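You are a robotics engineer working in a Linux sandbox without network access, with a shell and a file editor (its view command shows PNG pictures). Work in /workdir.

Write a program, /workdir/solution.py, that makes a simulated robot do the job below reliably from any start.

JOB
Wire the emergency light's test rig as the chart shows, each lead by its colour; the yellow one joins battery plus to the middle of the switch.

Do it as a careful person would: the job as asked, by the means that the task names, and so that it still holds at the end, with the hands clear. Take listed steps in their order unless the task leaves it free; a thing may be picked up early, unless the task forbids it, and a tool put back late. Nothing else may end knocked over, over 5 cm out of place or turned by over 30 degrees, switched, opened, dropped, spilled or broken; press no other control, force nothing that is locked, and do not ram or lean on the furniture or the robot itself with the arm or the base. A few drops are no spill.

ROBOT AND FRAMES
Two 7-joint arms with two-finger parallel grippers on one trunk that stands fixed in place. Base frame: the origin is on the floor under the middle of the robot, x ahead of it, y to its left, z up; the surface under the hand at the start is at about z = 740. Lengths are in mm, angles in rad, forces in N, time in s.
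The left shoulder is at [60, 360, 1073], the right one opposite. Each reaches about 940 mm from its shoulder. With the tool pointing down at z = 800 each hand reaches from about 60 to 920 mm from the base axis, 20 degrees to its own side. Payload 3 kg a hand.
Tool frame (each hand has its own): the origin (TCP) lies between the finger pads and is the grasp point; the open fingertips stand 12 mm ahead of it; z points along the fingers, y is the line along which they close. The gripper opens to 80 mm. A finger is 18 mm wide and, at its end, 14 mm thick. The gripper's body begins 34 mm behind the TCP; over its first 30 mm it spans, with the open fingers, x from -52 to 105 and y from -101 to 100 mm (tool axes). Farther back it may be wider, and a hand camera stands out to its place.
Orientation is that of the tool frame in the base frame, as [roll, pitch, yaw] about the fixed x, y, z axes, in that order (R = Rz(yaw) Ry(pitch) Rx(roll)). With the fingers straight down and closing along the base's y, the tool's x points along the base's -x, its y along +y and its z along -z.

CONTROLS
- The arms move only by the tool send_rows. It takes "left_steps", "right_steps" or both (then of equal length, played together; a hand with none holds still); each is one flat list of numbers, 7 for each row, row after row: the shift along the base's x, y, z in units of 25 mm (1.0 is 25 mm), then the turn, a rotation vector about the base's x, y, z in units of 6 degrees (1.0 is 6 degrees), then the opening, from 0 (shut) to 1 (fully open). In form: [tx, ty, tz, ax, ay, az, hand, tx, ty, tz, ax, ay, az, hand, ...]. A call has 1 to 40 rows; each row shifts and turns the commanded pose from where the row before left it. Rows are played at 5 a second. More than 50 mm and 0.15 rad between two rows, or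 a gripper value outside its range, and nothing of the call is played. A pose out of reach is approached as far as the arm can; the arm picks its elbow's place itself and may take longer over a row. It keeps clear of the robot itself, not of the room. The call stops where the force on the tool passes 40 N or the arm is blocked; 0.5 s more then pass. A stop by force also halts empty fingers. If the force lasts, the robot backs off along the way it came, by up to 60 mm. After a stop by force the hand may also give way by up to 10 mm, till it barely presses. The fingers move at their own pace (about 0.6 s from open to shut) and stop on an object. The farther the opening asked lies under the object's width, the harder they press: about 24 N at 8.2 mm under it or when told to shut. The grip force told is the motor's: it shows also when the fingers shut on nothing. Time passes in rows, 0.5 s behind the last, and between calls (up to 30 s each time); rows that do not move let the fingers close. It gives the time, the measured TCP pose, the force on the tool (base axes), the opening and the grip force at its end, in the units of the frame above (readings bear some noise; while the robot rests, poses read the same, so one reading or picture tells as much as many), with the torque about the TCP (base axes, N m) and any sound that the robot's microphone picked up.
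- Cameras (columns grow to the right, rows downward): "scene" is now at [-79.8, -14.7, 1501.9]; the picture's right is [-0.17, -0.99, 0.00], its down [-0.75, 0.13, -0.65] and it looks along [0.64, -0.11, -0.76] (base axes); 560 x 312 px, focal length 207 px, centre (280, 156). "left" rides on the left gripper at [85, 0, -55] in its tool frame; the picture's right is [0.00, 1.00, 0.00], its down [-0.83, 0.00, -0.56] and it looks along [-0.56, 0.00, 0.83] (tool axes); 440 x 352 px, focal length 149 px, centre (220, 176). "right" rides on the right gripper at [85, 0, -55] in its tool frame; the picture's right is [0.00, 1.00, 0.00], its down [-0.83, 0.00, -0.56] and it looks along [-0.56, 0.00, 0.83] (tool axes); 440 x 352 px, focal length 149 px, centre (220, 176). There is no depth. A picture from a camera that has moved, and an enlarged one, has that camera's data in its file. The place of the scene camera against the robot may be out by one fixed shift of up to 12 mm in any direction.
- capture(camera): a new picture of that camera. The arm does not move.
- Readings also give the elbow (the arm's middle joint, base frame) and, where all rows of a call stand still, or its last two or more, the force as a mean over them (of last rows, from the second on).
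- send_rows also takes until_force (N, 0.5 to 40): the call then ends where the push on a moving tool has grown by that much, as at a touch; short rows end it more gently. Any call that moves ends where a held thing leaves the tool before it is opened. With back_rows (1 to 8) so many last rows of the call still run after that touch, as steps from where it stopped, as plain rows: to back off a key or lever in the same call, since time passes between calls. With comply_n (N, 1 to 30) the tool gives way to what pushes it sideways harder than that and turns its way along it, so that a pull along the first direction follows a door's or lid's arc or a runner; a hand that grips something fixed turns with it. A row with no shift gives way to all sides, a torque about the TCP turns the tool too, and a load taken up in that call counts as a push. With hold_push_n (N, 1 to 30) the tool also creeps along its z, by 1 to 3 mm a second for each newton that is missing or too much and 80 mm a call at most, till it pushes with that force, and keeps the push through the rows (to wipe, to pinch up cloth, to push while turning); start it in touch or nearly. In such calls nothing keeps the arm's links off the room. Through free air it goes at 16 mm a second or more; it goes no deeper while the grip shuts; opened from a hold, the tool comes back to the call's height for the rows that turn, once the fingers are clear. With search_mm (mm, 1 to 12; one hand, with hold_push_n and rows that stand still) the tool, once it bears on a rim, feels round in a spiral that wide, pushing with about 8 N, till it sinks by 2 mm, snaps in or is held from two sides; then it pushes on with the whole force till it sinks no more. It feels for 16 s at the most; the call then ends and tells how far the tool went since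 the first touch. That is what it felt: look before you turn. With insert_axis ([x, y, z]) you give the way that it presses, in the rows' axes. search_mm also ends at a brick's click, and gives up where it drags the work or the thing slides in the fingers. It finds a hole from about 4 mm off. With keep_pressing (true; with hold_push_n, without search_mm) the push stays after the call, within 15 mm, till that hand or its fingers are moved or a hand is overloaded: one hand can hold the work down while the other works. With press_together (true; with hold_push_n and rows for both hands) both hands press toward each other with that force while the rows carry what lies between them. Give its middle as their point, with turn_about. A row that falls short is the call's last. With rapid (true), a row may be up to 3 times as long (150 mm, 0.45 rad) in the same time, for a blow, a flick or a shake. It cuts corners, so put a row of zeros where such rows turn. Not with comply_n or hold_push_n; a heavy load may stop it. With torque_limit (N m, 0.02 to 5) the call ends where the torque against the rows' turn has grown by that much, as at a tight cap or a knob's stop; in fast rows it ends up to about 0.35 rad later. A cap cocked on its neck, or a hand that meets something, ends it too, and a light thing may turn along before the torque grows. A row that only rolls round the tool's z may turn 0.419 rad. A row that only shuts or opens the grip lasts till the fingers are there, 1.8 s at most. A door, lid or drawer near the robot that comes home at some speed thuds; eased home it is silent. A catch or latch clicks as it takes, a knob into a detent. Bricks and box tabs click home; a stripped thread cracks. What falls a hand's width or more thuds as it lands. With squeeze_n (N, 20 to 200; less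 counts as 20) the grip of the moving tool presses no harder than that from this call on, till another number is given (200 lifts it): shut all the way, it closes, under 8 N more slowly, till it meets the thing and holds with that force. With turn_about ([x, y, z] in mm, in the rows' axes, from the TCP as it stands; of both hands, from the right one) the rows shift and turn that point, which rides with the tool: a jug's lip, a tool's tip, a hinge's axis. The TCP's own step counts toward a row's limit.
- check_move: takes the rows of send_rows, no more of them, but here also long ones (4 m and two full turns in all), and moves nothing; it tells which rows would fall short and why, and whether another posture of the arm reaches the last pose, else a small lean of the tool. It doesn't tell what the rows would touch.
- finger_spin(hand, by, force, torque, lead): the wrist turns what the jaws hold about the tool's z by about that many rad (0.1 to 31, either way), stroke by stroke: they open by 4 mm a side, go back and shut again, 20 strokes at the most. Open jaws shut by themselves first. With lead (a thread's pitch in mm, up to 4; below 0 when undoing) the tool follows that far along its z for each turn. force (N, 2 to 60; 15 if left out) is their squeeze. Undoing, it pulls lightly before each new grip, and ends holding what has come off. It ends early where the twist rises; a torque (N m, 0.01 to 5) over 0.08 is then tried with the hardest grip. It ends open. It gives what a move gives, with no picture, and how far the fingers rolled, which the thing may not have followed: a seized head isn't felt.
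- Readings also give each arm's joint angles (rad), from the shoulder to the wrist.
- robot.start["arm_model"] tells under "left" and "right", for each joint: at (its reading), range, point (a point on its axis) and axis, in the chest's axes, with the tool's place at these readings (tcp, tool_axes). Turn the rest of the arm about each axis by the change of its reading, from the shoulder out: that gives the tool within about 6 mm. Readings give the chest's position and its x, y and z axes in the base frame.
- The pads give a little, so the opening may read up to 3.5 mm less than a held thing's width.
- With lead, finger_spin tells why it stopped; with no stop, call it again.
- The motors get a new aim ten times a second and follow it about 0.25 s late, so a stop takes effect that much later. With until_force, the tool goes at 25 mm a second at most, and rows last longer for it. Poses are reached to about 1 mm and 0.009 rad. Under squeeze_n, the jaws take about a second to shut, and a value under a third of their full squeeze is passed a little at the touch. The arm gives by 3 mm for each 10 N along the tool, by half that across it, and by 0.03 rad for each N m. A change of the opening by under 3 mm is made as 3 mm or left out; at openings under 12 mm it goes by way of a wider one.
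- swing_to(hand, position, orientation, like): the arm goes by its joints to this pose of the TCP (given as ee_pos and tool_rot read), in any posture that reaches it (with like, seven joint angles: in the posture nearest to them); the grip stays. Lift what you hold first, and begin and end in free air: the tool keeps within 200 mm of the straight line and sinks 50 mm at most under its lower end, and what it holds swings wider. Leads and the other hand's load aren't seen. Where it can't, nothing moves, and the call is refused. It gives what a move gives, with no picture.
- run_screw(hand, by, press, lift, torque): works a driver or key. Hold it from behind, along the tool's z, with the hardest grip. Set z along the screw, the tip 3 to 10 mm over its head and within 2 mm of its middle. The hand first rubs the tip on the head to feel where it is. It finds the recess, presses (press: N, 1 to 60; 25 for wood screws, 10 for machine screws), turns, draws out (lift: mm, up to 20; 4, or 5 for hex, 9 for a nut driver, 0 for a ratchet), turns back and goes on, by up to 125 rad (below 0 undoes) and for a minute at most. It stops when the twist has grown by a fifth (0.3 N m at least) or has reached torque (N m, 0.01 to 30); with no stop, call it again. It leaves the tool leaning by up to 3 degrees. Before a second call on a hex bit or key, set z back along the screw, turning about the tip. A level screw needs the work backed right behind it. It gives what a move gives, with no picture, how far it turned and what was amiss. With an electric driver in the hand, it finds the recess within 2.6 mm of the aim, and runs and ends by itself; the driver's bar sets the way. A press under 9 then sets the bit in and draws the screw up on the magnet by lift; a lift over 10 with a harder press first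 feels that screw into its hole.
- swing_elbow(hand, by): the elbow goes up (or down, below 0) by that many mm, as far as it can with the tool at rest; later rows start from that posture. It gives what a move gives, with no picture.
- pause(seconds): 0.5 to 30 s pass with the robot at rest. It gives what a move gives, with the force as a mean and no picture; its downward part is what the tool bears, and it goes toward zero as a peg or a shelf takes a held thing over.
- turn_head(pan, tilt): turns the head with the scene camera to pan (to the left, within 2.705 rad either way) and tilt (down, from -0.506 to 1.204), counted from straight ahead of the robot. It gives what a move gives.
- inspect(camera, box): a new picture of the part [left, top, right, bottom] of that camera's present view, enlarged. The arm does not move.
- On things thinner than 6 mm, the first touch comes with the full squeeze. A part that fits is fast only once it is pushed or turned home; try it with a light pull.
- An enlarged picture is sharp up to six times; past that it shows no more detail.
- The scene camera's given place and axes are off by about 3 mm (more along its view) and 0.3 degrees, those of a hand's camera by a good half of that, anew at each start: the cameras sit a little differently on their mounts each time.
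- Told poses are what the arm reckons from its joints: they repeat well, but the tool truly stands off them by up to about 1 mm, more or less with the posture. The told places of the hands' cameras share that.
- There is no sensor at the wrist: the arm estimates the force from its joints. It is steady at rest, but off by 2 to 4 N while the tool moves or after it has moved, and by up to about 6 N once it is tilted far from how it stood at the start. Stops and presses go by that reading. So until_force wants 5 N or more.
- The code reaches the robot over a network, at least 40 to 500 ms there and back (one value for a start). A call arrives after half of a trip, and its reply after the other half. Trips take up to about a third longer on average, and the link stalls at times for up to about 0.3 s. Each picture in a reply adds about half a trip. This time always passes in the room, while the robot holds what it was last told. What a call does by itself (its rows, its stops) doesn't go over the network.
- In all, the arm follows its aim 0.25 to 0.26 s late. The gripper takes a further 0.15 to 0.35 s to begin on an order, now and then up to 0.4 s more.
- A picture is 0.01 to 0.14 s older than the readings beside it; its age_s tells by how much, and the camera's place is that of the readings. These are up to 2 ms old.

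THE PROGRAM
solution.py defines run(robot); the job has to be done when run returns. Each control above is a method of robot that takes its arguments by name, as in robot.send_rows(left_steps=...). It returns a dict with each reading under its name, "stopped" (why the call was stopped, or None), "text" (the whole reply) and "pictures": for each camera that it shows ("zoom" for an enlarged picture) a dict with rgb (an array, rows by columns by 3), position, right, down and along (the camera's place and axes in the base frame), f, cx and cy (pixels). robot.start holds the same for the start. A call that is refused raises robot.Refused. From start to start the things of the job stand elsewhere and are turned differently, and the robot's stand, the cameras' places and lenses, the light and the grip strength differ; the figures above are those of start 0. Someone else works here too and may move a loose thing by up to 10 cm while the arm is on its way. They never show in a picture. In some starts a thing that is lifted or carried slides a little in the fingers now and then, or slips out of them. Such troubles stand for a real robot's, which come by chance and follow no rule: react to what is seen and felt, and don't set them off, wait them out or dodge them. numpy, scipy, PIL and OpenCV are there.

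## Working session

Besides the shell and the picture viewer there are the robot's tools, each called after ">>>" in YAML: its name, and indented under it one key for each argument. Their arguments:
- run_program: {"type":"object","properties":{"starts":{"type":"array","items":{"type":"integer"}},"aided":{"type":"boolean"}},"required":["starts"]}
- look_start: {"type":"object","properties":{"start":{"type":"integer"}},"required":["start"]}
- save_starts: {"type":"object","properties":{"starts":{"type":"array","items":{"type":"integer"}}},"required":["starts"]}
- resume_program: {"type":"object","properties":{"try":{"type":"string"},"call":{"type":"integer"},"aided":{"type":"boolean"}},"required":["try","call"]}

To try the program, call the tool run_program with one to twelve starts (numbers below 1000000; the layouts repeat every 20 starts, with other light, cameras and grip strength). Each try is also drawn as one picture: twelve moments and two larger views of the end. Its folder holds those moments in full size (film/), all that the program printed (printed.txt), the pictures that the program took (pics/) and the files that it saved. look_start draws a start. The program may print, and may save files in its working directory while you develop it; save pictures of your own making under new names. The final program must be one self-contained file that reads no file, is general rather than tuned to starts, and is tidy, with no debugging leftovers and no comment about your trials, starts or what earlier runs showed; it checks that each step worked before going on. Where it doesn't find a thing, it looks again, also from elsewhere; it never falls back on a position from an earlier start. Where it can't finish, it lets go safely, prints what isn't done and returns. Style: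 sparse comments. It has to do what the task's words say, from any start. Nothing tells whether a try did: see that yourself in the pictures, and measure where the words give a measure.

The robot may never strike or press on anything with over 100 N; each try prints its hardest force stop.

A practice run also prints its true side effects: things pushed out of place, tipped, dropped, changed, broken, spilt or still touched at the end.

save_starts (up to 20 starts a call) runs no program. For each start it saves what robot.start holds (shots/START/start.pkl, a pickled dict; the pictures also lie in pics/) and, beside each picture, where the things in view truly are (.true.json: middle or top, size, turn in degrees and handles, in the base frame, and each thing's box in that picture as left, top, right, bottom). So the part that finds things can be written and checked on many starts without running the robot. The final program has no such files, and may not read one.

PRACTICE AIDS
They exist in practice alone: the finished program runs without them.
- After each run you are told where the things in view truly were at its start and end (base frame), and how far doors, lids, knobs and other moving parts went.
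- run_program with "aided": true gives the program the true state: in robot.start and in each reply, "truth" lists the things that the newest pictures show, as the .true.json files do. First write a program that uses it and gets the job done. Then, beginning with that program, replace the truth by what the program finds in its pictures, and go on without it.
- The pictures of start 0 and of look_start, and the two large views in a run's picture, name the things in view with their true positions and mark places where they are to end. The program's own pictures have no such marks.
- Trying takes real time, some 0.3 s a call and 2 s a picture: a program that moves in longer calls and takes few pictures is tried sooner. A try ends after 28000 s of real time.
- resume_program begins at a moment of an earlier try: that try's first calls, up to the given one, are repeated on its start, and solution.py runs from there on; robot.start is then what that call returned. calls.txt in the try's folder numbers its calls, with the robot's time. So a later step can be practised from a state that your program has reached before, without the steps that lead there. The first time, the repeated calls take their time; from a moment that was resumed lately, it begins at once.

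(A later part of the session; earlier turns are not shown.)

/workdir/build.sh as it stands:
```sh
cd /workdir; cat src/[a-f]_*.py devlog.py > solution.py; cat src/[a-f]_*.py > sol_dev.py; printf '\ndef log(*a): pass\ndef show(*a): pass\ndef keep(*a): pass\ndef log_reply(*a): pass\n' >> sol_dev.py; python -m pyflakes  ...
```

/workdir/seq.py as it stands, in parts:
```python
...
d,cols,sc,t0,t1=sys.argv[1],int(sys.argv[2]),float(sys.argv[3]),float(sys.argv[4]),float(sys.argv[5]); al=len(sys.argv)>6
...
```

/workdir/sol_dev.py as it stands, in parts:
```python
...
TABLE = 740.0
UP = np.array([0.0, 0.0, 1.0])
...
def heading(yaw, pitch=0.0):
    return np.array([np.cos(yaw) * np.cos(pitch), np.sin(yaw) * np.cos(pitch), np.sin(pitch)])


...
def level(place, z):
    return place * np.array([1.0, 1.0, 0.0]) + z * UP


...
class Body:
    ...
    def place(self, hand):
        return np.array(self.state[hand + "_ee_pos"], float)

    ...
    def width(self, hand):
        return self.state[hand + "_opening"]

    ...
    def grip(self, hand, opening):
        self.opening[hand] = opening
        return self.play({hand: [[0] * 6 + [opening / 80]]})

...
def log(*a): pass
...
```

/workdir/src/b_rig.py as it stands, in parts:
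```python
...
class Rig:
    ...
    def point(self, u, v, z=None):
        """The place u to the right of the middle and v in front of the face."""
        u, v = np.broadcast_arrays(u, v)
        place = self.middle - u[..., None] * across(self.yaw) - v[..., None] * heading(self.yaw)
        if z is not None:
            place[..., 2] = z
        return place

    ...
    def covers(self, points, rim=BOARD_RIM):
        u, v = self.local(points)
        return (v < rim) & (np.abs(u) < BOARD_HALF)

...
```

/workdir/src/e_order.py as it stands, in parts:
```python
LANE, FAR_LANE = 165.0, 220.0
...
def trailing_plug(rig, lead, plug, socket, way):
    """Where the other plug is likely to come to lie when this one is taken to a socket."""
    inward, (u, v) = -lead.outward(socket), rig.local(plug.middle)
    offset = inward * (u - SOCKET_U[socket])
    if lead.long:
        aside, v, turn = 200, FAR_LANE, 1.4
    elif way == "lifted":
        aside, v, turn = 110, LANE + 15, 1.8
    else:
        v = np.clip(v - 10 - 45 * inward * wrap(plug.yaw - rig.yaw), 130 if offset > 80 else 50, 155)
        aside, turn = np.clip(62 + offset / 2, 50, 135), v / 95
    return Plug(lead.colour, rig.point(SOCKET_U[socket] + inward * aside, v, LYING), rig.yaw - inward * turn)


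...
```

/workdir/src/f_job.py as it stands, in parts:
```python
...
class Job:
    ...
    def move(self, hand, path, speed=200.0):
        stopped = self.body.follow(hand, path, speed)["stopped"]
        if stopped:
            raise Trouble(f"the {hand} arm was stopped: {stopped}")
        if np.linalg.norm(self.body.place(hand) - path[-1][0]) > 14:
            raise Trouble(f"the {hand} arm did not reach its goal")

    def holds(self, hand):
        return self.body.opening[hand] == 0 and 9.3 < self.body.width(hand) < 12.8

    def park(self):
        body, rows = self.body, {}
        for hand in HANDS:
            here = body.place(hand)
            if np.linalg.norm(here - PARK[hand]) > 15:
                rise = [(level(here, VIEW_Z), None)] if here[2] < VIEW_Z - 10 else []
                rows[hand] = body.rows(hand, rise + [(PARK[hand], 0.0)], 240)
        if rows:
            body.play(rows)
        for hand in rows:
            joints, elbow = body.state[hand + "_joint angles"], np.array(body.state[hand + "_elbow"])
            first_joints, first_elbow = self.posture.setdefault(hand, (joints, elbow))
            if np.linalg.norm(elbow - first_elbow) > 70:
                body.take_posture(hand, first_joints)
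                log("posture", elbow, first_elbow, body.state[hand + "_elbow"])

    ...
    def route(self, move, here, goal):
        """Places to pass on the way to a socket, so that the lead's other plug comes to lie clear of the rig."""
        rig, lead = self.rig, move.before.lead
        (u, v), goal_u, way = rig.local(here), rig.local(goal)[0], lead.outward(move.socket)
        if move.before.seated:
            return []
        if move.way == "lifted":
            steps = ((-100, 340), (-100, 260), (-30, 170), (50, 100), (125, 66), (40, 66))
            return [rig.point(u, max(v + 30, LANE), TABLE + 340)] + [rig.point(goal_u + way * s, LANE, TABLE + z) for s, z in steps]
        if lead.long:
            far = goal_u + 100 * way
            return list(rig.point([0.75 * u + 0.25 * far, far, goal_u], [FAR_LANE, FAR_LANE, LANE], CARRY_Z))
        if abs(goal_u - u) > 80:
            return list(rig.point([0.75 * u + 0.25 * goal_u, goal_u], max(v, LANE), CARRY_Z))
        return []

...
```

View /workdir/pics/m.png

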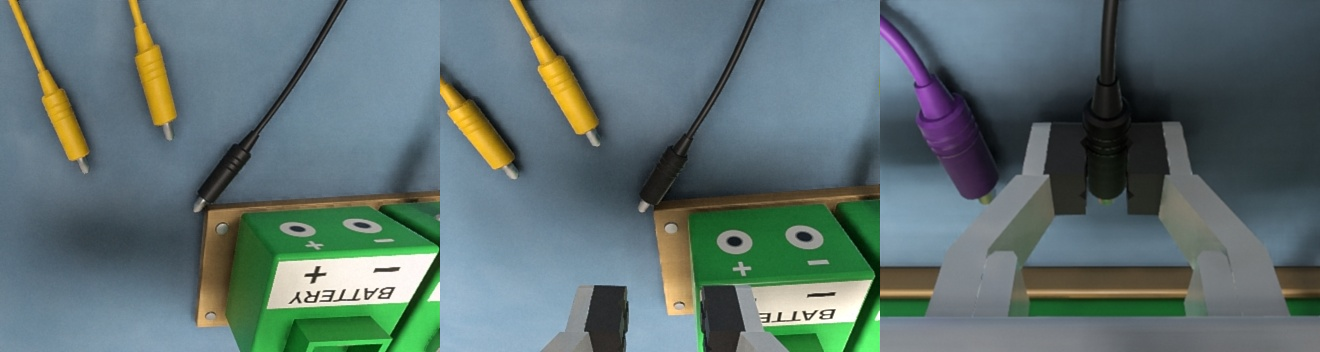

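```bash
cd /workdir && python - <<'E'
import re
p='src/f_job.py'; s=open(p).read()
old='''        here = body.place(hand)
        if not self.holds(hand):
            body.grip(hand, grasp.opening)
        if grasp.entry:
            self.move(hand, [(here + 4 * UP, None), (level(landing, here[2] + 4), None)], 60)
'''
new='''        here = body.place(hand)
        if body.opening[hand] == 0 and not self.holds(hand) and self.rig.covers(here, 40):
            # A plug that lies against the board cannot turn straight in the fingers.
            self.move(hand, [(here - 20 * heading(self.rig.yaw), None)], 30)
            log("drawn", body.width(hand))
        if not self.holds(hand):
            body.grip(hand, grasp.opening)
        if grasp.entry:
            self.move(hand, [(body.place(hand) + 4 * UP, None), (level(landing, here[2] + 4), None)], 60)
'''
assert old in s; s=s.replace(old,new)
old='''rig.point(goal_u + way * s, LANE, TABLE + z) for s, z in steps]'''
new='''rig.point(goal_u + way * s, LANE - 20, TABLE + z) for s, z in steps]'''
assert old in s; s=s.replace(old,new)
open(p,'w').write(s)
p='src/e_order.py'; s=open(p).read()
s=s.replace("aside, v, turn = 110, LANE + 15, 1.8","aside, v, turn = 80, LANE + 35, 2.1")
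open(p,'w').write(s)
E
sh build.sh
```

```text
(no output)
```

>>> run_program:
  starts: [73,74,75,76,77,78,79,80,81,82,83,84]

```text
start 73: the program ran to its end; ended at 408 s after 238 calls; force stops 0; side effects: none; picture: runs/017_start73/film.png
truly, at the start (base frame, mm): white patch lead middle [347.0, 492.0, 742.0]; white plug middle [450.0, 455.0, 746.0], turned -122.0 degrees; white plug middle [425.0, 415.0, 746.0], turned -122.0 degrees; red patch lead middle [350.0, 327.0, 743.0]; red plug middle [421.0, 350.0, 746.0], turned -91.0 degrees; red plug middle [420.0, 302.0, 746.0], turned -91.0 degrees; black patch lead middle [405.0, 220.0, 743.0]; black plug middle [484.0, 233.0, 746.0], turned -98.0 degrees; black plug middle [477.0, 186.0, 746.0], turned -98.0 degrees; blue patch lead middle [314.0, 165.0, 743.0]; blue plug middle [385.0, 142.0, 746.0], turned -127.0 degrees; blue plug middle [356.0, 104.0, 746.0], turned -127.0 degrees; purple patch lead middle [403.0, 85.0, 743.0]; purple plug middle [475.0, 114.0, 746.0], turned -94.0 degrees; purple plug middle [471.0, 66.0, 746.0], turned -94.0 degrees; black patch lead middle [418.0, -94.0, 743.0]
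truly, at the end (base frame, mm): white patch lead middle [429.0, 120.0, 759.0]; white plug middle [523.0, 214.0, 776.0], turned -90.0 degrees; white plug middle [523.0, 26.0, 776.0], turned -90.0 degrees; red patch lead middle [453.0, 300.0, 770.0]; red plug middle [523.0, 324.0, 776.0], turned -90.0 degrees; red plug middle [523.0, 278.0, 776.0], turned -90.0 degrees; black patch lead middle [453.0, 301.0, 764.0]; black plug middle [523.0, 356.0, 776.0], turned -90.0 degrees; black plug middle [523.0, 246.0, 776.0], turned -90.0 degrees; blue patch lead middle [456.0, 165.0, 761.0]; blue plug middle [523.0, 182.0, 776.0], turned -90.0 degrees; blue plug middle [523.0, 136.0, 776.0], turned -90.0 degrees; purple patch lead middle [456.0, 26.0, 767.0]; purple plug middle [523.0, 72.0, 776.0], turned -90.0 degrees; purple plug middle [523.0, -6.0, 776.0], turned -90.0 degrees; black patch lead middle [453.0, -60.0, 770.0]

start 74: the program ran to its end; ended at 452 s after 248 calls; force stops 0; side effects: none; picture: runs/017_start74/film.png
truly, at the start (base frame, mm): white patch lead middle [529.0, 286.0, 742.0]; white plug middle [633.0, 314.0, 746.0], turned -77.0 degrees; white plug middle [636.0, 270.0, 746.0], turned -89.0 degrees; red patch lead middle [543.0, 211.0, 743.0]; red plug middle [616.0, 228.0, 746.0], turned -93.0 degrees; red plug middle [611.0, 181.0, 746.0], turned -96.0 degrees; black patch lead middle [557.0, 95.0, 743.0]; black plug middle [624.0, 138.0, 746.0], turned -75.0 degrees; black plug middle [637.0, 92.0, 746.0], turned -75.0 degrees; blue patch lead middle [447.0, -4.0, 743.0]; blue plug middle [520.0, 13.0, 746.0], turned -95.0 degrees; blue plug middle [515.0, -35.0, 746.0], turned -95.0 degrees; purple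 patch lead middle [549.0, -44.0, 743.0]; purple plug middle [605.0, 10.0, 746.0], turned -82.0 degrees; purple plug middle [611.0, -38.0, 746.0], turned -82.0 degrees; black patch lead middle [455.0, -239.0, 743.0]
truly, at the end (base frame, mm): white patch lead middle [579.0, -29.0, 759.0]; white plug middle [673.0, 64.0, 776.0], turned -90.0 degrees; white plug middle [673.0, -124.0, 776.0], turned -90.0 degrees; red patch lead middle [604.0, 154.0, 764.0]; red plug middle [673.0, 174.0, 776.0], turned -90.0 degrees; red plug middle [673.0, 128.0, 776.0], turned -90.0 degrees; black patch lead middle [603.0, 150.0, 764.0]; black plug middle [673.0, 206.0, 776.0], turned -90.0 degrees; black plug middle [673.0, 96.0, 776.0], turned -90.0 degrees; blue patch lead middle [605.0, 11.0, 763.0]; blue plug middle [673.0, 32.0, 776.0], turned -90.0 degrees; blue plug middle [673.0, -14.0, 775.0], turned -89.0 degrees; purple patch lead middle [609.0, -133.0, 767.0]; purple plug middle [673.0, -78.0, 776.0], turned -90.0 degrees; purple plug middle [673.0, -156.0, 776.0], turned -90.0 degrees; black patch lead middle [603.0, -210.0, 771.0]

start 75: the program ran to its end; ended at 559 s after 273 calls; force stops 0; side effects: none; picture: runs/017_start75/film.png
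truly, at the start (base frame, mm): white patch lead middle [390.0, 433.0, 742.0]; white plug middle [499.0, 432.0, 746.0], turned -104.0 degrees; white plug middle [488.0, 385.0, 746.0], turned -104.0 degrees; red patch lead middle [264.0, 220.0, 743.0]; red plug middle [318.0, 271.0, 746.0], turned -65.0 degrees; red plug middle [338.0, 228.0, 746.0], turned -65.0 degrees; black patch lead middle [408.0, 90.0, 743.0]; black plug middle [469.0, 142.0, 746.0], turned -67.0 degrees; black plug middle [487.0, 97.0, 746.0], turned -67.0 degrees; blue patch lead middle [348.0, 60.0, 744.0]; blue plug middle [419.0, 85.0, 746.0], turned -89.0 degrees; blue plug middle [419.0, 34.0, 746.0], turned -92.0 degrees; purple patch lead middle [277.0, -28.0, 743.0]; purple plug middle [341.0, 11.0, 746.0], turned -78.0 degrees; purple plug middle [352.0, -36.0, 746.0], turned -78.0 degrees; black patch lead middle [353.0, -145.0, 743.0]
truly, at the end (base frame, mm): white patch lead middle [429.0, 71.0, 759.0]; white plug middle [523.0, 164.0, 776.0], turned -90.0 degrees; white plug middle [523.0, -24.0, 776.0], turned -90.0 degrees; red patch lead middle [453.0, 251.0, 767.0]; red plug middle [523.0, 274.0, 776.0], turned -90.0 degrees; red plug middle [523.0, 228.0, 775.0], turned -90.0 degrees; black patch lead middle [454.0, 251.0, 760.0]; black plug middle [523.0, 306.0, 776.0], turned -90.0 degrees; black plug middle [523.0, 196.0, 775.0], turned -90.0 degrees; blue patch lead middle [453.0, 110.0, 770.0]; blue plug middle [523.0, 132.0, 776.0], turned -90.0 degrees; blue plug middle [523.0, 86.0, 776.0], turned -90.0 degrees; purple patch lead middle [455.0, -19.0, 766.0]; purple plug middle [523.0, 22.0, 777.0], turned -89.0 degrees; purple plug middle [523.0, -56.0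, 776.0], turned -90.0 degrees; black patch lead middle [453.0, -112.0, 769.0]

start 76: the program ran to its end; ended at 492 s after 247 calls; force stops 0; side effects: none; picture: runs/017_start76/film.png
truly, at the start (base frame, mm): white patch lead middle [402.0, 398.0, 742.0]; white plug middle [484.0, 470.0, 746.0], turned -61.0 degrees; white plug middle [507.0, 428.0, 746.0], turned -61.0 degrees; red patch lead middle [531.0, 391.0, 743.0]; red plug middle [586.0, 442.0, 746.0], turned -65.0 degrees; red plug middle [606.0, 399.0, 746.0], turned -65.0 degrees; black patch lead middle [478.0, 336.0, 743.0]; black plug middle [558.0, 330.0, 746.0], turned -112.0 degrees; black plug middle [540.0, 285.0, 746.0], turned -112.0 degrees; blue patch lead middle [500.0, 157.0, 743.0]; blue plug middle [575.0, 150.0, 746.0], turned -114.0 degrees; blue plug middle [555.0, 106.0, 746.0], turned -113.0 degrees; purple patch lead middle [419.0, 23.0, 743.0]; purple plug middle [480.0, 66.0, 746.0], turned -74.0 degrees; purple plug middle [494.0, 20.0, 746.0], turned -74.0 degrees; black patch lead middle [511.0, -95.0, 743.0]
truly, at the end (base frame, mm): white patch lead middle [529.0, 120.0, 758.0]; white plug middle [623.0, 214.0, 776.0], turned -90.0 degrees; white plug middle [623.0, 26.0, 775.0], turned -91.0 degrees; red patch lead middle [554.0, 299.0, 765.0]; red plug middle [623.0, 324.0, 776.0], turned -90.0 degrees; red plug middle [623.0, 278.0, 776.0], turned -90.0 degrees; black patch lead middle [552.0, 299.0, 763.0]; black plug middle [623.0, 355.0, 775.0], turned -89.0 degrees; black plug middle [623.0, 246.0, 776.0], turned -90.0 degrees; blue patch lead middle [553.0, 160.0, 769.0]; blue plug middle [623.0, 182.0, 776.0], turned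 -90.0 degrees; blue plug middle [623.0, 136.0, 776.0], turned -90.0 degrees; purple patch lead middle [555.0, 32.0, 766.0]; purple plug middle [623.0, 72.0, 776.0], turned -90.0 degrees; purple plug middle [623.0, -6.0, 776.0], turned -90.0 degrees; black patch lead middle [553.0, -60.0, 771.0]

start 77: the program ran to its end; ended at 463 s after 246 calls; force stops 0; side effects: none; picture: runs/017_start77/film.png
truly, at the start (base frame, mm): white patch lead middle [553.0, 389.0, 742.0]; white plug middle [656.0, 424.0, 746.0], turned -83.0 degrees; white plug middle [661.0, 377.0, 746.0], turned -83.0 degrees; red patch lead middle [520.0, 327.0, 743.0]; red plug middle [595.0, 332.0, 746.0], turned -105.0 degrees; red plug middle [582.0, 286.0, 746.0], turned -105.0 degrees; black patch lead middle [605.0, 175.0, 743.0]; black plug middle [661.0, 232.0, 746.0], turned -62.0 degrees; black plug middle [684.0, 189.0, 746.0], turned -62.0 degrees; blue patch lead middle [602.0, 73.0, 743.0]; blue plug middle [660.0, 119.0, 746.0], turned -71.0 degrees; blue plug middle [676.0, 74.0, 746.0], turned -71.0 degrees; purple patch lead middle [617.0, -31.0, 743.0]; purple plug middle [687.0, -6.0, 746.0], turned -89.0 degrees; purple plug middle [688.0, -54.0, 746.0], turned -89.0 degrees; black patch lead middle [531.0, -111.0, 743.0]
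truly, at the end (base frame, mm): white patch lead middle [629.0, 71.0, 759.0]; white plug middle [723.0, 164.0, 776.0], turned -90.0 degrees; white plug middle [723.0, -24.0, 776.0], turned -90.0 degrees; red patch lead middle [654.0, 252.0, 765.0]; red plug middle [723.0, 274.0, 776.0], turned -90.0 degrees; red plug middle [723.0, 228.0, 776.0], turned -90.0 degrees; black patch lead middle [654.0, 253.0, 762.0]; black plug middle [723.0, 306.0, 776.0], turned -90.0 degrees; black plug middle [723.0, 196.0, 776.0], turned -90.0 degrees; blue patch lead middle [653.0, 110.0, 770.0]; blue plug middle [723.0, 132.0, 776.0], turned -90.0 degrees; blue plug middle [723.0, 86.0, 776.0], turned -90.0 degrees; purple patch lead middle [656.0, -13.0, 764.0]; purple plug middle [723.0, 22.0, 776.0], turned -90.0 degrees; purple plug middle [723.0, -56.0, 776.0], turned -90.0 degrees; black patch lead middle [654.0, -110.0, 764.0]

start 78: the program ran to its end; ended at 536 s after 307 calls; force stops 1, the hardest at 44 N; side effects: none; picture: runs/017_start78/film.png
truly, at the start (base frame, mm): white patch lead middle [376.0, 293.0, 742.0]; white plug middle [469.0, 349.0, 746.0], turned -72.0 degrees; white plug middle [484.0, 304.0, 746.0], turned -72.0 degrees; red patch lead middle [396.0, 265.0, 745.0]; red plug middle [470.0, 258.0, 746.0], turned -113.0 degrees; red plug middle [451.0, 214.0, 746.0], turned -114.0 degrees; black patch lead middle [446.0, 174.0, 743.0]; black plug middle [526.0, 181.0, 746.0], turned -103.0 degrees; black plug middle [515.0, 134.0, 746.0], turned -103.0 degrees; blue patch lead middle [390.0, 64.0, 743.0]; blue plug middle [465.0, 58.0, 746.0], turned -113.0 degrees; blue plug middle [446.0, 14.0, 746.0],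 turned -113.0 degrees; purple patch lead middle [393.0, -65.0, 743.0]; purple plug middle [464.0, -44.0, 746.0], turned -92.0 degrees; purple plug middle [462.0, -92.0, 746.0], turned -92.0 degrees; black patch lead middle [441.0, -217.0, 743.0]
truly, at the end (base frame, mm): white patch lead middle [479.0, 20.0, 759.0]; white plug middle [573.0, 114.0, 776.0], turned -90.0 degrees; white plug middle [573.0, -74.0, 776.0], turned -90.0 degrees; red patch lead middle [508.0, 210.0, 760.0]; red plug middle [573.0, 224.0, 776.0], turned -90.0 degrees; red plug middle [573.0, 178.0, 777.0], turned -91.0 degrees; black patch lead middle [499.0, 230.0, 755.0]; black plug middle [573.0, 256.0, 776.0], turned -90.0 degrees; black plug middle [572.0, 201.0, 764.0], turned -107.0 degrees; blue patch lead middle [503.0, 60.0, 772.0]; blue plug middle [573.0, 82.0, 777.0], turned -90.0 degrees; blue plug middle [573.0, 36.0, 776.0], turned -90.0 degrees; purple patch lead middle [505.0, -65.0, 765.0]; purple plug middle [573.0, -28.0, 776.0], turned -90.0 degrees; purple plug middle [573.0, -106.0, 776.0], turned -90.0 degrees; black patch lead middle [503.0, -160.0, 770.0]
Not done: the black lead is not plugged into relay 85.

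start 79: the program ran to its end; ended at 385 s after 232 calls; force stops 0; side effects: none; picture: runs/017_start79/film.png
truly, at the start (base frame, mm): white patch lead middle [339.0, 276.0, 742.0]; white plug middle [427.0, 340.0, 746.0], turned -67.0 degrees; white plug middle [446.0, 296.0, 746.0], turned -67.0 degrees; red patch lead middle [320.0, 203.0, 743.0]; red plug middle [392.0, 223.0, 746.0], turned -93.0 degrees; red plug middle [390.0, 175.0, 746.0], turned -93.0 degrees; black patch lead middle [419.0, 144.0, 743.0]; black plug middle [502.0, 140.0, 746.0], turned -118.0 degrees; black plug middle [479.0, 98.0, 746.0], turned -118.0 degrees; blue patch lead middle [391.0, 41.0, 743.0]; blue plug middle [465.0, 31.0, 746.0], turned -116.0 degrees; blue plug middle [443.0, -12.0, 746.0], turned -116.0 degrees; purple patch lead middle [400.0, -126.0, 743.0]; purple plug middle [442.0, -64.0, 746.0], turned -53.0 degrees; purple plug middle [471.0, -102.0, 746.0], turned -53.0 degrees; black patch lead middle [365.0, -184.0, 743.0]
truly, at the end (base frame, mm): white patch lead middle [479.0, 21.0, 761.0]; white plug middle [573.0, 114.0, 776.0], turned -90.0 degrees; white plug middle [573.0, -74.0, 776.0], turned -90.0 degrees; red patch lead middle [503.0, 204.0, 769.0]; red plug middle [573.0, 224.0, 776.0], turned -90.0 degrees; red plug middle [573.0, 178.0, 776.0], turned -91.0 degrees; black patch lead middle [503.0, 196.0, 766.0]; black plug middle [573.0, 256.0, 776.0], turned -90.0 degrees; black plug middle [573.0, 146.0, 776.0], turned -90.0 degrees; blue patch lead middle [503.0, 60.0, 771.0]; blue plug middle [573.0, 82.0, 776.0], turned -90.0 degrees; blue plug middle [573.0, 36.0, 776.0], turned -91.0 degrees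; purple patch lead middle [506.0, -66.0, 762.0]; purple plug middle [573.0, -28.0, 776.0], turned -90.0 degrees; purple plug middle [573.0, -106.0, 776.0], turned -90.0 degrees; black patch lead middle [503.0, -161.0, 770.0]

start 80: the program ran to its end; ended at 448 s after 243 calls; force stops 0; side effects: none; picture: runs/017_start80/film.png
truly, at the start (base frame, mm): white patch lead middle [591.0, 301.0, 742.0]; white plug middle [699.0, 288.0, 746.0], turned -110.0 degrees; white plug middle [683.0, 242.0, 746.0], turned -110.0 degrees; red patch lead middle [514.0, 124.0, 743.0]; red plug middle [569.0, 175.0, 746.0], turned -65.0 degrees; red plug middle [589.0, 132.0, 746.0], turned -65.0 degrees; black patch lead middle [578.0, 101.0, 743.0]; black plug middle [659.0, 118.0, 746.0], turned -111.0 degrees; black plug middle [642.0, 73.0, 746.0], turned -111.0 degrees; blue patch lead middle [519.0, -36.0, 743.0]; blue plug middle [580.0, 6.0, 746.0], turned -74.0 degrees; blue plug middle [593.0, -40.0, 746.0], turned -74.0 degrees; purple patch lead middle [550.0, -127.0, 743.0]; purple plug middle [623.0, -111.0, 746.0], turned -96.0 degrees; purple plug middle [618.0, -159.0, 746.0], turned -96.0 degrees; black patch lead middle [531.0, -303.0, 743.0]
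truly, at the end (base frame, mm): white patch lead middle [629.0, -28.0, 760.0]; white plug middle [723.0, 64.0, 776.0], turned -90.0 degrees; white plug middle [723.0, -124.0, 776.0], turned -90.0 degrees; red patch lead middle [655.0, 154.0, 764.0]; red plug middle [723.0, 174.0, 776.0], turned -90.0 degrees; red plug middle [723.0, 128.0, 776.0], turned -90.0 degrees; black patch lead middle [656.0, 142.0, 763.0]; black plug middle [723.0, 206.0, 776.0], turned -90.0 degrees; black plug middle [723.0, 96.0, 776.0], turned -90.0 degrees; blue patch lead middle [653.0, 10.0, 770.0]; blue plug middle [723.0, 32.0, 776.0], turned -90.0 degrees; blue plug middle [723.0, -14.0, 776.0], turned -90.0 degrees; purple patch lead middle [655.0, -116.0, 766.0]; purple plug middle [723.0, -78.0, 776.0], turned -90.0 degrees; purple plug middle [723.0, -156.0, 776.0], turned -90.0 degrees; black patch lead middle [653.0, -210.0, 770.0]

start 81: the program ran to its end; ended at 452 s after 228 calls; force stops 0; side effects: none; picture: runs/017_start81/film.png
truly, at the start (base frame, mm): white patch lead middle [475.0, 230.0, 742.0]; white plug middle [583.0, 246.0, 746.0], turned -94.0 degrees; white plug middle [580.0, 199.0, 746.0], turned -94.0 degrees; red patch lead middle [456.0, 112.0, 743.0]; red plug middle [528.0, 133.0, 746.0], turned -93.0 degrees; red plug middle [525.0, 85.0, 746.0], turned -93.0 degrees; black patch lead middle [504.0, 12.0, 743.0]; black plug middle [574.0, 50.0, 746.0], turned -79.0 degrees; black plug middle [583.0, 2.0, 746.0], turned -79.0 degrees; blue patch lead middle [502.0, -89.0, 743.0]; blue plug middle [575.0, -73.0, 746.0], turned -97.0 degrees; blue plug middle [569.0, -121.0, 746.0], turned -97.0 degrees; purple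 patch lead middle [511.0, -255.0, 743.0]; purple plug middle [562.0, -200.0, 746.0], turned -62.0 degrees; purple plug middle [585.0, -243.0, 746.0], turned -62.0 degrees; black patch lead middle [368.0, -250.0, 743.0]
truly, at the end (base frame, mm): white patch lead middle [529.0, -79.0, 759.0]; white plug middle [623.0, 14.0, 776.0], turned -90.0 degrees; white plug middle [623.0, -174.0, 776.0], turned -90.0 degrees; red patch lead middle [553.0, 100.0, 770.0]; red plug middle [623.0, 124.0, 776.0], turned -90.0 degrees; red plug middle [623.0, 78.0, 776.0], turned -90.0 degrees; black patch lead middle [554.0, 100.0, 762.0]; black plug middle [623.0, 156.0, 776.0], turned -90.0 degrees; black plug middle [623.0, 46.0, 776.0], turned -90.0 degrees; blue patch lead middle [553.0, -40.0, 770.0]; blue plug middle [623.0, -18.0, 776.0], turned -90.0 degrees; blue plug middle [623.0, -64.0, 776.0], turned -90.0 degrees; purple patch lead middle [555.0, -166.0, 766.0]; purple plug middle [623.0, -128.0, 776.0], turned -90.0 degrees; purple plug middle [623.0, -206.0, 776.0], turned -90.0 degrees; black patch lead middle [553.0, -260.0, 769.0]

start 82: the program ran to its end; ended at 423 s after 228 calls; force stops 0; side effects: none; picture: runs/017_start82/film.png
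truly, at the start (base frame, mm): white patch lead middle [442.0, 409.0, 742.0]; white plug middle [541.0, 454.0, 746.0], turned -78.0 degrees; white plug middle [551.0, 407.0, 746.0], turned -78.0 degrees; red patch lead middle [474.0, 305.0, 743.0]; red plug middle [546.0, 326.0, 746.0], turned -93.0 degrees; red plug middle [544.0, 278.0, 746.0], turned -93.0 degrees; black patch lead middle [398.0, 237.0, 743.0]; black plug middle [477.0, 233.0, 746.0], turned -110.0 degrees; black plug middle [461.0, 188.0, 746.0], turned -110.0 degrees; blue patch lead middle [499.0, 161.0, 743.0]; blue plug middle [562.0, 203.0, 746.0], turned -77.0 degrees; blue plug middle [572.0, 156.0, 746.0], turned -77.0 degrees; purple patch lead middle [482.0, 14.0, 743.0]; purple plug middle [554.0, 35.0, 746.0], turned -93.0 degrees; purple plug middle [551.0, -13.0, 746.0], turned -93.0 degrees; black patch lead middle [481.0, -63.0, 743.0]
truly, at the end (base frame, mm): white patch lead middle [529.0, 121.0, 759.0]; white plug middle [623.0, 214.0, 776.0], turned -90.0 degrees; white plug middle [623.0, 26.0, 776.0], turned -90.0 degrees; red patch lead middle [553.0, 300.0, 769.0]; red plug middle [623.0, 324.0, 776.0], turned -90.0 degrees; red plug middle [623.0, 278.0, 776.0], turned -90.0 degrees; black patch lead middle [553.0, 302.0, 763.0]; black plug middle [623.0, 356.0, 776.0], turned -90.0 degrees; black plug middle [623.0, 246.0, 776.0], turned -90.0 degrees; blue patch lead middle [553.0, 156.0, 771.0]; blue plug middle [623.0, 182.0, 776.0], turned -90.0 degrees; blue plug middle [623.0, 136.0, 776.0], turned -90.0 degrees; purple patch lead middle [555.0, 35.0, 764.0]; purple plug middle [623.0, 72.0, 776.0], turned -90.0 degrees; purple plug middle [623.0, -6.0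, 776.0], turned -90.0 degrees; black patch lead middle [553.0, -60.0, 771.0]

start 83: the program ran to its end; ended at 457 s after 264 calls; force stops 0; side effects: none; picture: runs/017_start83/film.png
truly, at the start (base frame, mm): white patch lead middle [398.0, 453.0, 742.0]; white plug middle [501.0, 416.0, 746.0], turned -123.0 degrees; white plug middle [475.0, 376.0, 746.0], turned -123.0 degrees; red patch lead middle [302.0, 357.0, 743.0]; red plug middle [376.0, 370.0, 746.0], turned -99.0 degrees; red plug middle [369.0, 323.0, 746.0], turned -99.0 degrees; black patch lead middle [360.0, 295.0, 743.0]; black plug middle [441.0, 288.0, 746.0], turned -119.0 degrees; black plug middle [418.0, 246.0, 746.0], turned -119.0 degrees; blue patch lead middle [385.0, 130.0, 743.0]; blue plug middle [446.0, 172.0, 746.0], turned -74.0 degrees; blue plug middle [460.0, 126.0, 746.0], turned -75.0 degrees; purple patch lead middle [400.0, 71.0, 743.0]; purple plug middle [475.0, 66.0, 746.0], turned -113.0 degrees; purple plug middle [456.0, 22.0, 746.0], turned -113.0 degrees; black patch lead middle [342.0, -101.0, 743.0]
truly, at the end (base frame, mm): white patch lead middle [450.0, 113.0, 770.0]; white plug middle [523.0, 26.0, 776.0], turned -90.0 degrees; white plug middle [523.0, 214.0, 776.0], turned -90.0 degrees; red patch lead middle [454.0, 303.0, 766.0]; red plug middle [523.0, 324.0, 776.0], turned -90.0 degrees; red plug middle [523.0, 278.0, 776.0], turned -90.0 degrees; black patch lead middle [454.0, 299.0, 762.0]; black plug middle [523.0, 356.0, 777.0], turned -90.0 degrees; black plug middle [523.0, 246.0, 776.0], turned -90.0 degrees; blue patch lead middle [454.0, 160.0, 764.0]; blue plug middle [523.0, 182.0, 776.0], turned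 -90.0 degrees; blue plug middle [523.0, 136.0, 776.0], turned -90.0 degrees; purple patch lead middle [454.0, 33.0, 769.0]; purple plug middle [523.0, 72.0, 776.0], turned -90.0 degrees; purple plug middle [523.0, -6.0, 776.0], turned -90.0 degrees; black patch lead middle [453.0, -60.0, 771.0]

start 84: the program ran to its end; ended at 549 s after 244 calls; force stops 0; side effects: none; picture: runs/017_start84/film.png
truly, at the start (base frame, mm): white patch lead middle [510.0, 269.0, 742.0]; white plug middle [617.0, 252.0, 746.0], turned -112.0 degrees; white plug middle [599.0, 207.0, 746.0], turned -112.0 degrees; red patch lead middle [480.0, 142.0, 743.0]; red plug middle [554.0, 152.0, 746.0], turned -101.0 degrees; red plug middle [545.0, 105.0, 746.0], turned -101.0 degrees; black patch lead middle [451.0, 12.0, 743.0]; black plug middle [525.0, 41.0, 746.0], turned -87.0 degrees; black plug middle [528.0, -7.0, 746.0], turned -87.0 degrees; blue patch lead middle [560.0, -85.0, 743.0]; blue plug middle [601.0, -23.0, 746.0], turned -52.0 degrees; blue plug middle [631.0, -61.0, 746.0], turned -52.0 degrees; purple patch lead middle [495.0, -219.0, 743.0]; purple plug middle [547.0, -165.0, 746.0], turned -62.0 degrees; purple plug middle [569.0, -207.0, 746.0], turned -62.0 degrees; black patch lead middle [470.0, -309.0, 743.0]
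truly, at the end (base frame, mm): white patch lead middle [579.0, -79.0, 760.0]; white plug middle [673.0, 14.0, 776.0], turned -90.0 degrees; white plug middle [673.0, -174.0, 776.0], turned -90.0 degrees; red patch lead middle [603.0, 100.0, 770.0]; red plug middle [673.0, 124.0, 776.0], turned -90.0 degrees; red plug middle [673.0, 78.0, 776.0], turned -90.0 degrees; black patch lead middle [602.0, 102.0, 767.0]; black plug middle [673.0, 156.0, 776.0], turned -90.0 degrees; black plug middle [673.0, 46.0, 776.0], turned -90.0 degrees; blue patch lead middle [603.0, -40.0, 771.0]; blue plug middle [673.0, -18.0, 776.0], turned -90.0 degrees; blue plug middle [673.0, -64.0, 776.0], turned -90.0 degrees; purple patch lead middle [605.0, -165.0, 766.0]; purple plug middle [673.0, -128.0, 776.0], turned -90.0 degrees; purple plug middle [673.0, -206.0, 776.0], turned -90.0 degrees; black patch lead middle [603.0, -261.0, 770.0]
```

```bash
cd /workdir; python rep.py 017; cp -r src src_v017
```

```text
017_start73 END 14 [0, 0, 0, 0, 0, 0, 0] re2 re1 bl0 bl3 bl5^ bl6 pu10 pu8 bl11 bl12 wh9 wh4 ye7 ye13
     160.7 blue 6 | set down [90. 85.] 9.7 [-4.6  4.9 19.9]
017_start74 END 14 [0, 0, 0, 0, 0, 1, 0] re1^ bl0 bl3 re2 bl5^ pu10 bl6 pu8 bl11 bl12 wh9 ye7 ye13 wh9 wh4
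     294.4 black 12 | plug [259.88  35.89] 742.56 yaw -0.66 pitch 0.11 misfit 0.05
     319.0 white 9 | set down [-240.  165.] 7.3 [-4.6  1.  15.3]
017_start75 END 14 [0, 0, 0, 1, 0, 0, 1] re2 re1 bl12 bl11 bl0^ bl3 bl5 bl6 pu10 pu8 pu8 wh9 wh4 ye7 ye7 ye13
     314.6 purple 8 | push [48.03 21.91] -2.7 27.18 8.2 10.9 [-2.4  0.8  1.3]
     314.6 purple 8 | set down [50. 85.] 7.6 [-0.6 -2.4 18. ]
     314.6 purple 8 | TROUBLE the plug did not go into switch I
     357.7 purple 8 | felt [47.54 18.61] -0.4 28.53 7.9 11.0 [-3.1 -1.5 -1.6]
     454.8 yellow 7 | push [14.93 24.07] -5.9 28.56 7.7 11.2 [-25.4  -3.8  -4.2]
     454.8 yellow 7 | set down [100. 175.] 8.3 [ 5.4 -2.4 16.2]
     454.8 yellow 7 | TROUBLE the plug did not go into switch MID
     498.1 yellow 7 | felt [15.64 18.17] 0.4 28.2 8.1 10.7 [-2.6 -1.1  0. ]
017_start76 END 14 [1, 0, 0, 0, 0, 0, 0] bl5 bl6 bl3 bl0 re2 pu10 pu8 bl11 bl12 re2^ re1 wh9 wh4 ye7 ye13
     135.9 red 2 | push [-158.01   24.66] -1.9 31.71 7.9 10.6 [ 2.5  0.6 -4.8]
     135.9 red 2 | set down [-100.  135.] 8.7 [-0.9  2.  12.8]
     135.9 red 2 | TROUBLE the plug did not go into relay 86
     300.1 red 2 | felt [-158.3    18.46] 0.6 28.44 8.3 10.6 [ 0.2  0.5 -1.5]
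017_start77 END 14 [0, 0, 0, 0, 0, 0, 1] bl0 re1^ bl3 re2 bl5 bl6 pu8 pu10 bl11 bl12 wh9 wh4 ye7 ye7 ye13
     226.2 purple 10 | set down [140. 105.] 8.2 [-6.6 -2.5 14.8]
     379.6 yellow 7 | set down [240. 165.] 8.7 [-6.3 -2.8 18.7]
017_start78 END 13 [2, 11, 0, 0, 0, 0, 0] bl5 bl6 pu8 pu10 bl11 bl12 re1^ bl0 re2 re2 bl3> bl3> re2 wh9 wh4 ye7 ye13
     220.7 red 2 | TROUBLE the fingers did not get hold of a plug alone
     246.8 red 2 | set down [-120.  145.] 6.3 [-3.1 -4.4 11.8]
     246.8 red 2 | * 277.8 None stopped in row 5 (right hand): the force on the tool passed its limit at 44 N
     246.8 red 2 | push [-157.08   54.68] -8.7 34.73 6.3 11.3 [-3.6  2.  -3.3]
     246.8 red 2 | set down [-120.  145.] 6.4 [-2.7 -5.5 11.6]
     246.8 red 2 | TROUBLE the plug did not go into relay 86
     246.8 red 2 | sweep
     300.6 black 3 | TROUBLE the black plug is no longer where it was
     300.6 black 3 | sweep
     323.9 black 3 | TROUBLE the black plug is no longer where it was
     323.9 black 3 | sweep
     345.7 red 2 | felt [-157.75   19.18] 0.9 28.83 7.5 10.6 [-1.4 -0.1 -1.3]
     345.7 red 2 | sweep
     345.7 red 2 | NOT FOUND [Lead(colour='black', sockets=(0, 3), long=False)]
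     345.7 red 2 | sweep
     345.7 red 2 | NOT FOUND [Lead(colour='black', sockets=(0, 3), long=False)]
     345.7 red 2 | sweep
     345.7 red 2 | NOT FOUND [Lead(colour='black', sockets=(0, 3), long=False)]
017_start79 END 14 [0, 0, 0, 0, 0, 0, 0] re1 re2 bl0 bl3 bl5 bl6 pu8 pu10 bl11 bl12 ye7 ye13 wh9 wh4
017_start80 END 14 [0, 0, 0, 0, 0, 1, 0] re1^ bl0 bl3 re2 bl5 bl6 pu8 pu10 bl11 bl12 wh9 ye7 ye13 wh9 wh4
     306.5 white 9 | set down [-210.  175.] 6.3 [-0.5  2.1 11.5]
017_start81 END 14 [0, 0, 0, 0, 0, 0, 0] re2 bl3^ re1 bl0 bl5 bl6 pu8 pu10 bl11 bl12 wh9 wh4 ye7 ye13
017_start82 END 14 [0, 0, 0, 0, 0, 0, 0] re2 re1 bl0^ bl3 pu8 pu10 bl6 bl5 bl11 bl12 wh9 wh4 ye7 ye13
017_start83 END 14 [0, 0, 0, 0, 0, 1, 0] bl0 re1^ bl3 re2 bl5 bl6 pu10 pu8 bl11 bl12 wh9 wh9 ye7 ye13 wh4
     34.8 red 1 | grasp left [374.49 371.67 754.2 ] -0.19 cost 50.6 op 24.0 entry -36
     81.0 black 3 | grasp left [430.24 247.14 756.2 ] -1.05 cost 77.78 op 28.0 entry -36
     81.0 black 3 | set down [-160.   85.] 9.6 [-5.8  2.1 24.6]
     149.1 blue 5 | grasp left [446.63 156.08 754.2 ] 0.12 cost 42.86 op 19.0 entry -36
     305.5 white 9 | push [94.58 22.64] -4.0 27.72 7.4 11.1 [-27.4   3.    0.1]
     305.5 white 9 | set down [ 20. 145.] 9.3 [ 2.5  3.2 19.9]
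     305.5 white 9 | TROUBLE the plug did not go into lamp A+
     344.4 white 9 | felt [94.17 17.34] 0.7 28.25 8.0 10.8 [-1.1  0.6  0.2]
017_start84 END 14 [0, 0, 0, 0, 0, 1, 0] re2 re1 pu8 pu10 bl0 bl3 bl11 bl12 bl5 bl6 wh9 ye7 ye13 wh9 wh4
     371.7 white 9 | set down [-270.  165.] 6.3 [-3.5  1.  13.6]
```

```bash
cd /workdir && cat > ends.py <<'E'
import sys,glob,cv2,numpy as np
# usage: ends.py runprefix -> last film frame of each try, cropped
ds=sorted(glob.glob(f'runs/{sys.argv[1]}*'),key=lambda d:int(d.split('start')[1]))
print(glob.glob(ds[0]+'/film/*')[-4:], [cv2.imread(f).shape for f in sorted(glob.glob(ds[0]+'/film/*.png'))][-3:])
E
python ends.py 017; ls runs/017_start78 | head -20; ls runs/017_start78/film; ls runs/017_start78/pics | tail -8; python seq.py 017_start78 4 0.9 0 999
```

```text
['runs/017_start73/film/11_408s.png', 'runs/017_start73/film/06_156s.png', 'runs/017_start73/film/07_187s.png', 'runs/017_start73/film/05_120s.png'] [(400, 640, 3), (400, 640, 3), (400, 640, 3)]
calls.txt
film
film.png
log.txt
pics
printed.txt
s001.jpg
s002.jpg
s003.jpg
s004.jpg
s005.jpg
s006.jpg
s007.jpg
s008.jpg
s009.jpg
s010.jpg
s011.jpg
s012.jpg
s013.jpg
s014.jpg
00_0s.png
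01_23s.png
02_49s.png
03_76s.png
04_102s.png
05_139s.png
06_168s.png
07_216s.png
08_271s.png
09_355s.png
10_443s.png
11_536s.png
333_zoom.json
333_zoom.png
335_zoom.json
335_zoom.png
337_zoom.json
337_zoom.png
343_zoom.json
343_zoom.png
```

View /workdir/pics/m.png

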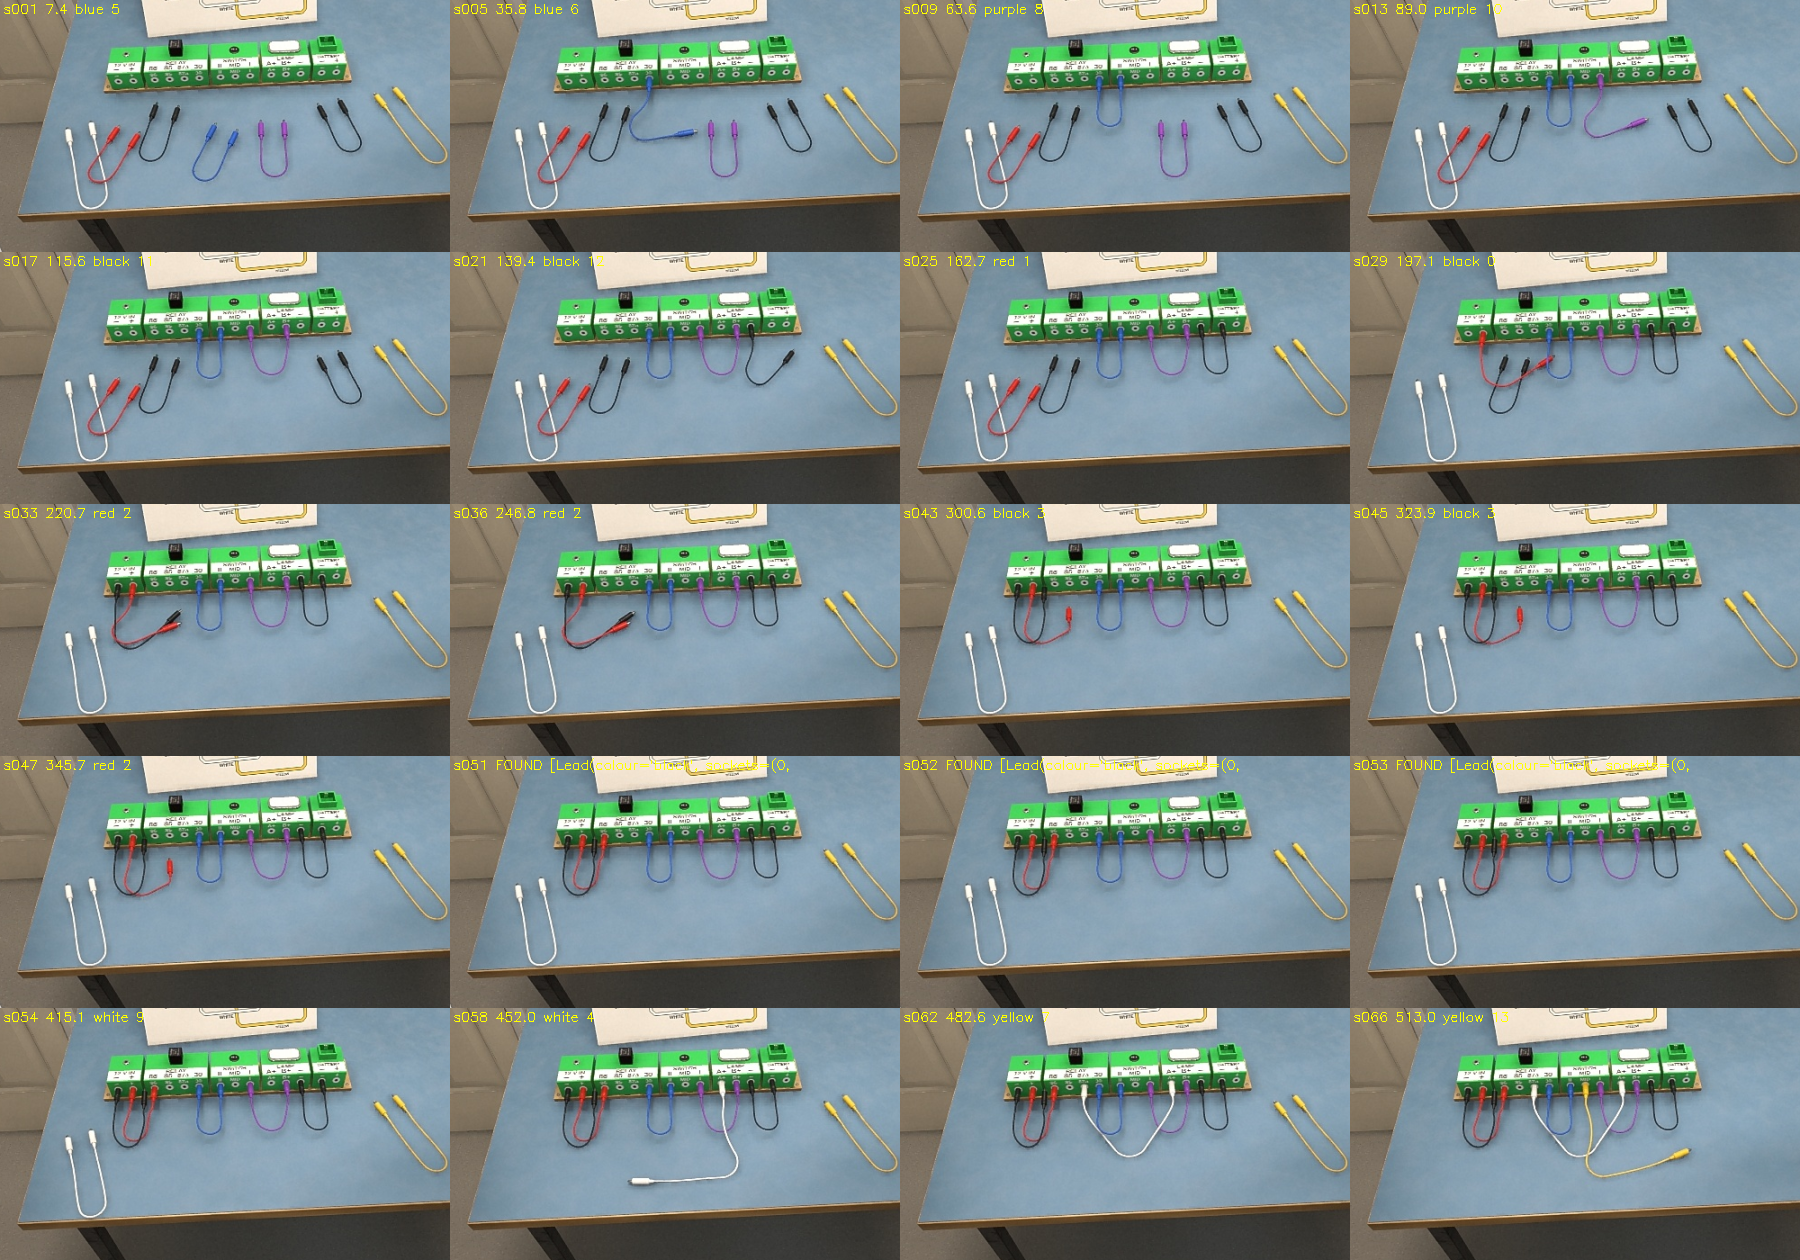

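```bash
cd /workdir && python seq.py 017_start78 4 1 190 346 all; sed -n '/== 162/,/== 415/p' runs/017_start78/log.txt | grep -v pic | cut -c1-150
```

```text
== 162.7 red 1 [-238.55  118.11] yaw -0.42 LIFT
plug [-237.7   117.27] 745.12 yaw -0.41 pitch 0.0 misfit 0.02
grasp left [469.29 259.27 754.2 ] -0.41 rev False direct True cost 27.38 op 24.0 entry 0
down [469.  258.9 754.7] [ 0.9 -2.9 -0.3] 23.7
shut [469.  259.  754.7] [ 0.9 -3.  -0.3] 10.6
ring [-203.95   -0.23] -204.0
   * 193.1 snap None 
push [-203.55   17.54] -0.3 28.16 8.7 10.6 [-19.2  -1.3   4.7]
== 197.1 black 0 [-160.78   63.5 ] yaw -0.22 
plug [-160.22   62.19] 743.83 yaw -0.21 pitch -0.01 misfit 0.05
grasp left [524.25 181.27 754.2 ] -0.21 rev False direct True cost 26.97 op 24.0 entry 0
down [524.4 181.8 754. ] [0.  1.4 0.2] 23.7
shut [524.7 181.6 754.2] [0.6 0.9 0.3] 10.8
ring [-235.86    0.02] -236.0
   * 215.8 snap None 
push [-235.75   16.92] -1.1 27.63 8.2 10.8 [-13.2  -1.    1.4]
== 220.7 red 2 [-124.88   95.77] yaw -1.11 
plug [-123.65   96.08] 746.87 yaw -1.14 pitch -0.02 misfit 0.02
grasp left [489.15 153.12 756.2 ] -0.89 rev False direct True cost 72.56 op 28.0 entry -12
landed [481.3 162.  756.7] [-0.7 -1.5 -1.1] 27.8
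down [489.  152.5 756.6] [-0.1  0.2 -1.6] 27.8
shut [489.  152.9 756.5] [-1.1  0.5 -0.7] 15.9
TROUBLE the fingers did not get hold of a plug alone
== 246.8 red 2 [-124.65   94.98] yaw -1.06 
plug [-123.91   96.83] 746.88 yaw -1.07 pitch 0.0 misfit 0.03
grasp right [487.74 153.06 756.2 ] -0.82 rev False direct True cost 75.27 op 28.0 entry -24
landed [471.1 170.4 757.1] [-0.2 -1.   0.2] 27.8
down [488.3 152.9 756. ] [ 0.7 -1.3  0.3] 27.8
shut [488.2 153.  756.4] [ 0.2 -1.5  1.8] 11.0
set down [-120.  145.] 6.3 [-3.1 -4.4 11.8]
eased 8.4 [1.  0.2 1.4]
ring [-157.91    0.37] -158.0
   * 277.8 None stopped in row 5 (right hand): the force on the tool passed its limit at 44 N (the readings are from after the 
push [-157.08   54.68] -8.7 34.73 6.3 11.3 [-3.6  2.  -3.3]
trouble the plug did not go into relay 86
set down [-120.  145.] 6.4 [-2.7 -5.5 11.6]
eased 8.4 [ 0.2 -1.1 -0.8]
TROUBLE the plug did not go into relay 86
sweep
== 300.6 black 3 [-130.04   60.18] yaw 0.03 ASIDE
TROUBLE the black plug is no longer where it was
sweep
posture [ -78.   442.8 1357. ] [ -68.1  363.  1373.9] [-68.1, 365.0, 1372.8]
== 323.9 black 3 [-129.74   65.02] yaw 0.07 ASIDE
TROUBLE the black plug is no longer where it was
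sweep
== 345.7 red 2 [-126.94   63.89] yaw 0.09 
plug [-126.1    64.07] 746.06 yaw 0.09 pitch 0.0 misfit 0.02
grasp left [522.34 146.25 754.2 ] 0.09 rev False direct True cost 27.98 op 24.0 entry 0
down [521.5 146.2 753.6] [-0.9 -0.4  1.4] 23.9
shut [521.5 146.4 753.5] [-0.9 -0.2  1.3] 10.8
ring [-157.99   -0.12] -158.0
   * 373.3 snap stopped in row 5 (left hand): it sank and bears again, or is held from two sides; the commanded pose is now th 
felt [-157.75   19.18] 0.9 28.83 7.5 10.6 [-1.4 -0.1 -1.3]
sweep
NOT FOUND [Lead(colour='black', sockets=(0, 3), long=False)]
sweep
NOT FOUND [Lead(colour='black', sockets=(0, 3), long=False)]
sweep
NOT FOUND [Lead(colour='black', sockets=(0, 3), long=False)]
== 415.1 white 9 [-283.81  103.51] yaw 0.31 
```

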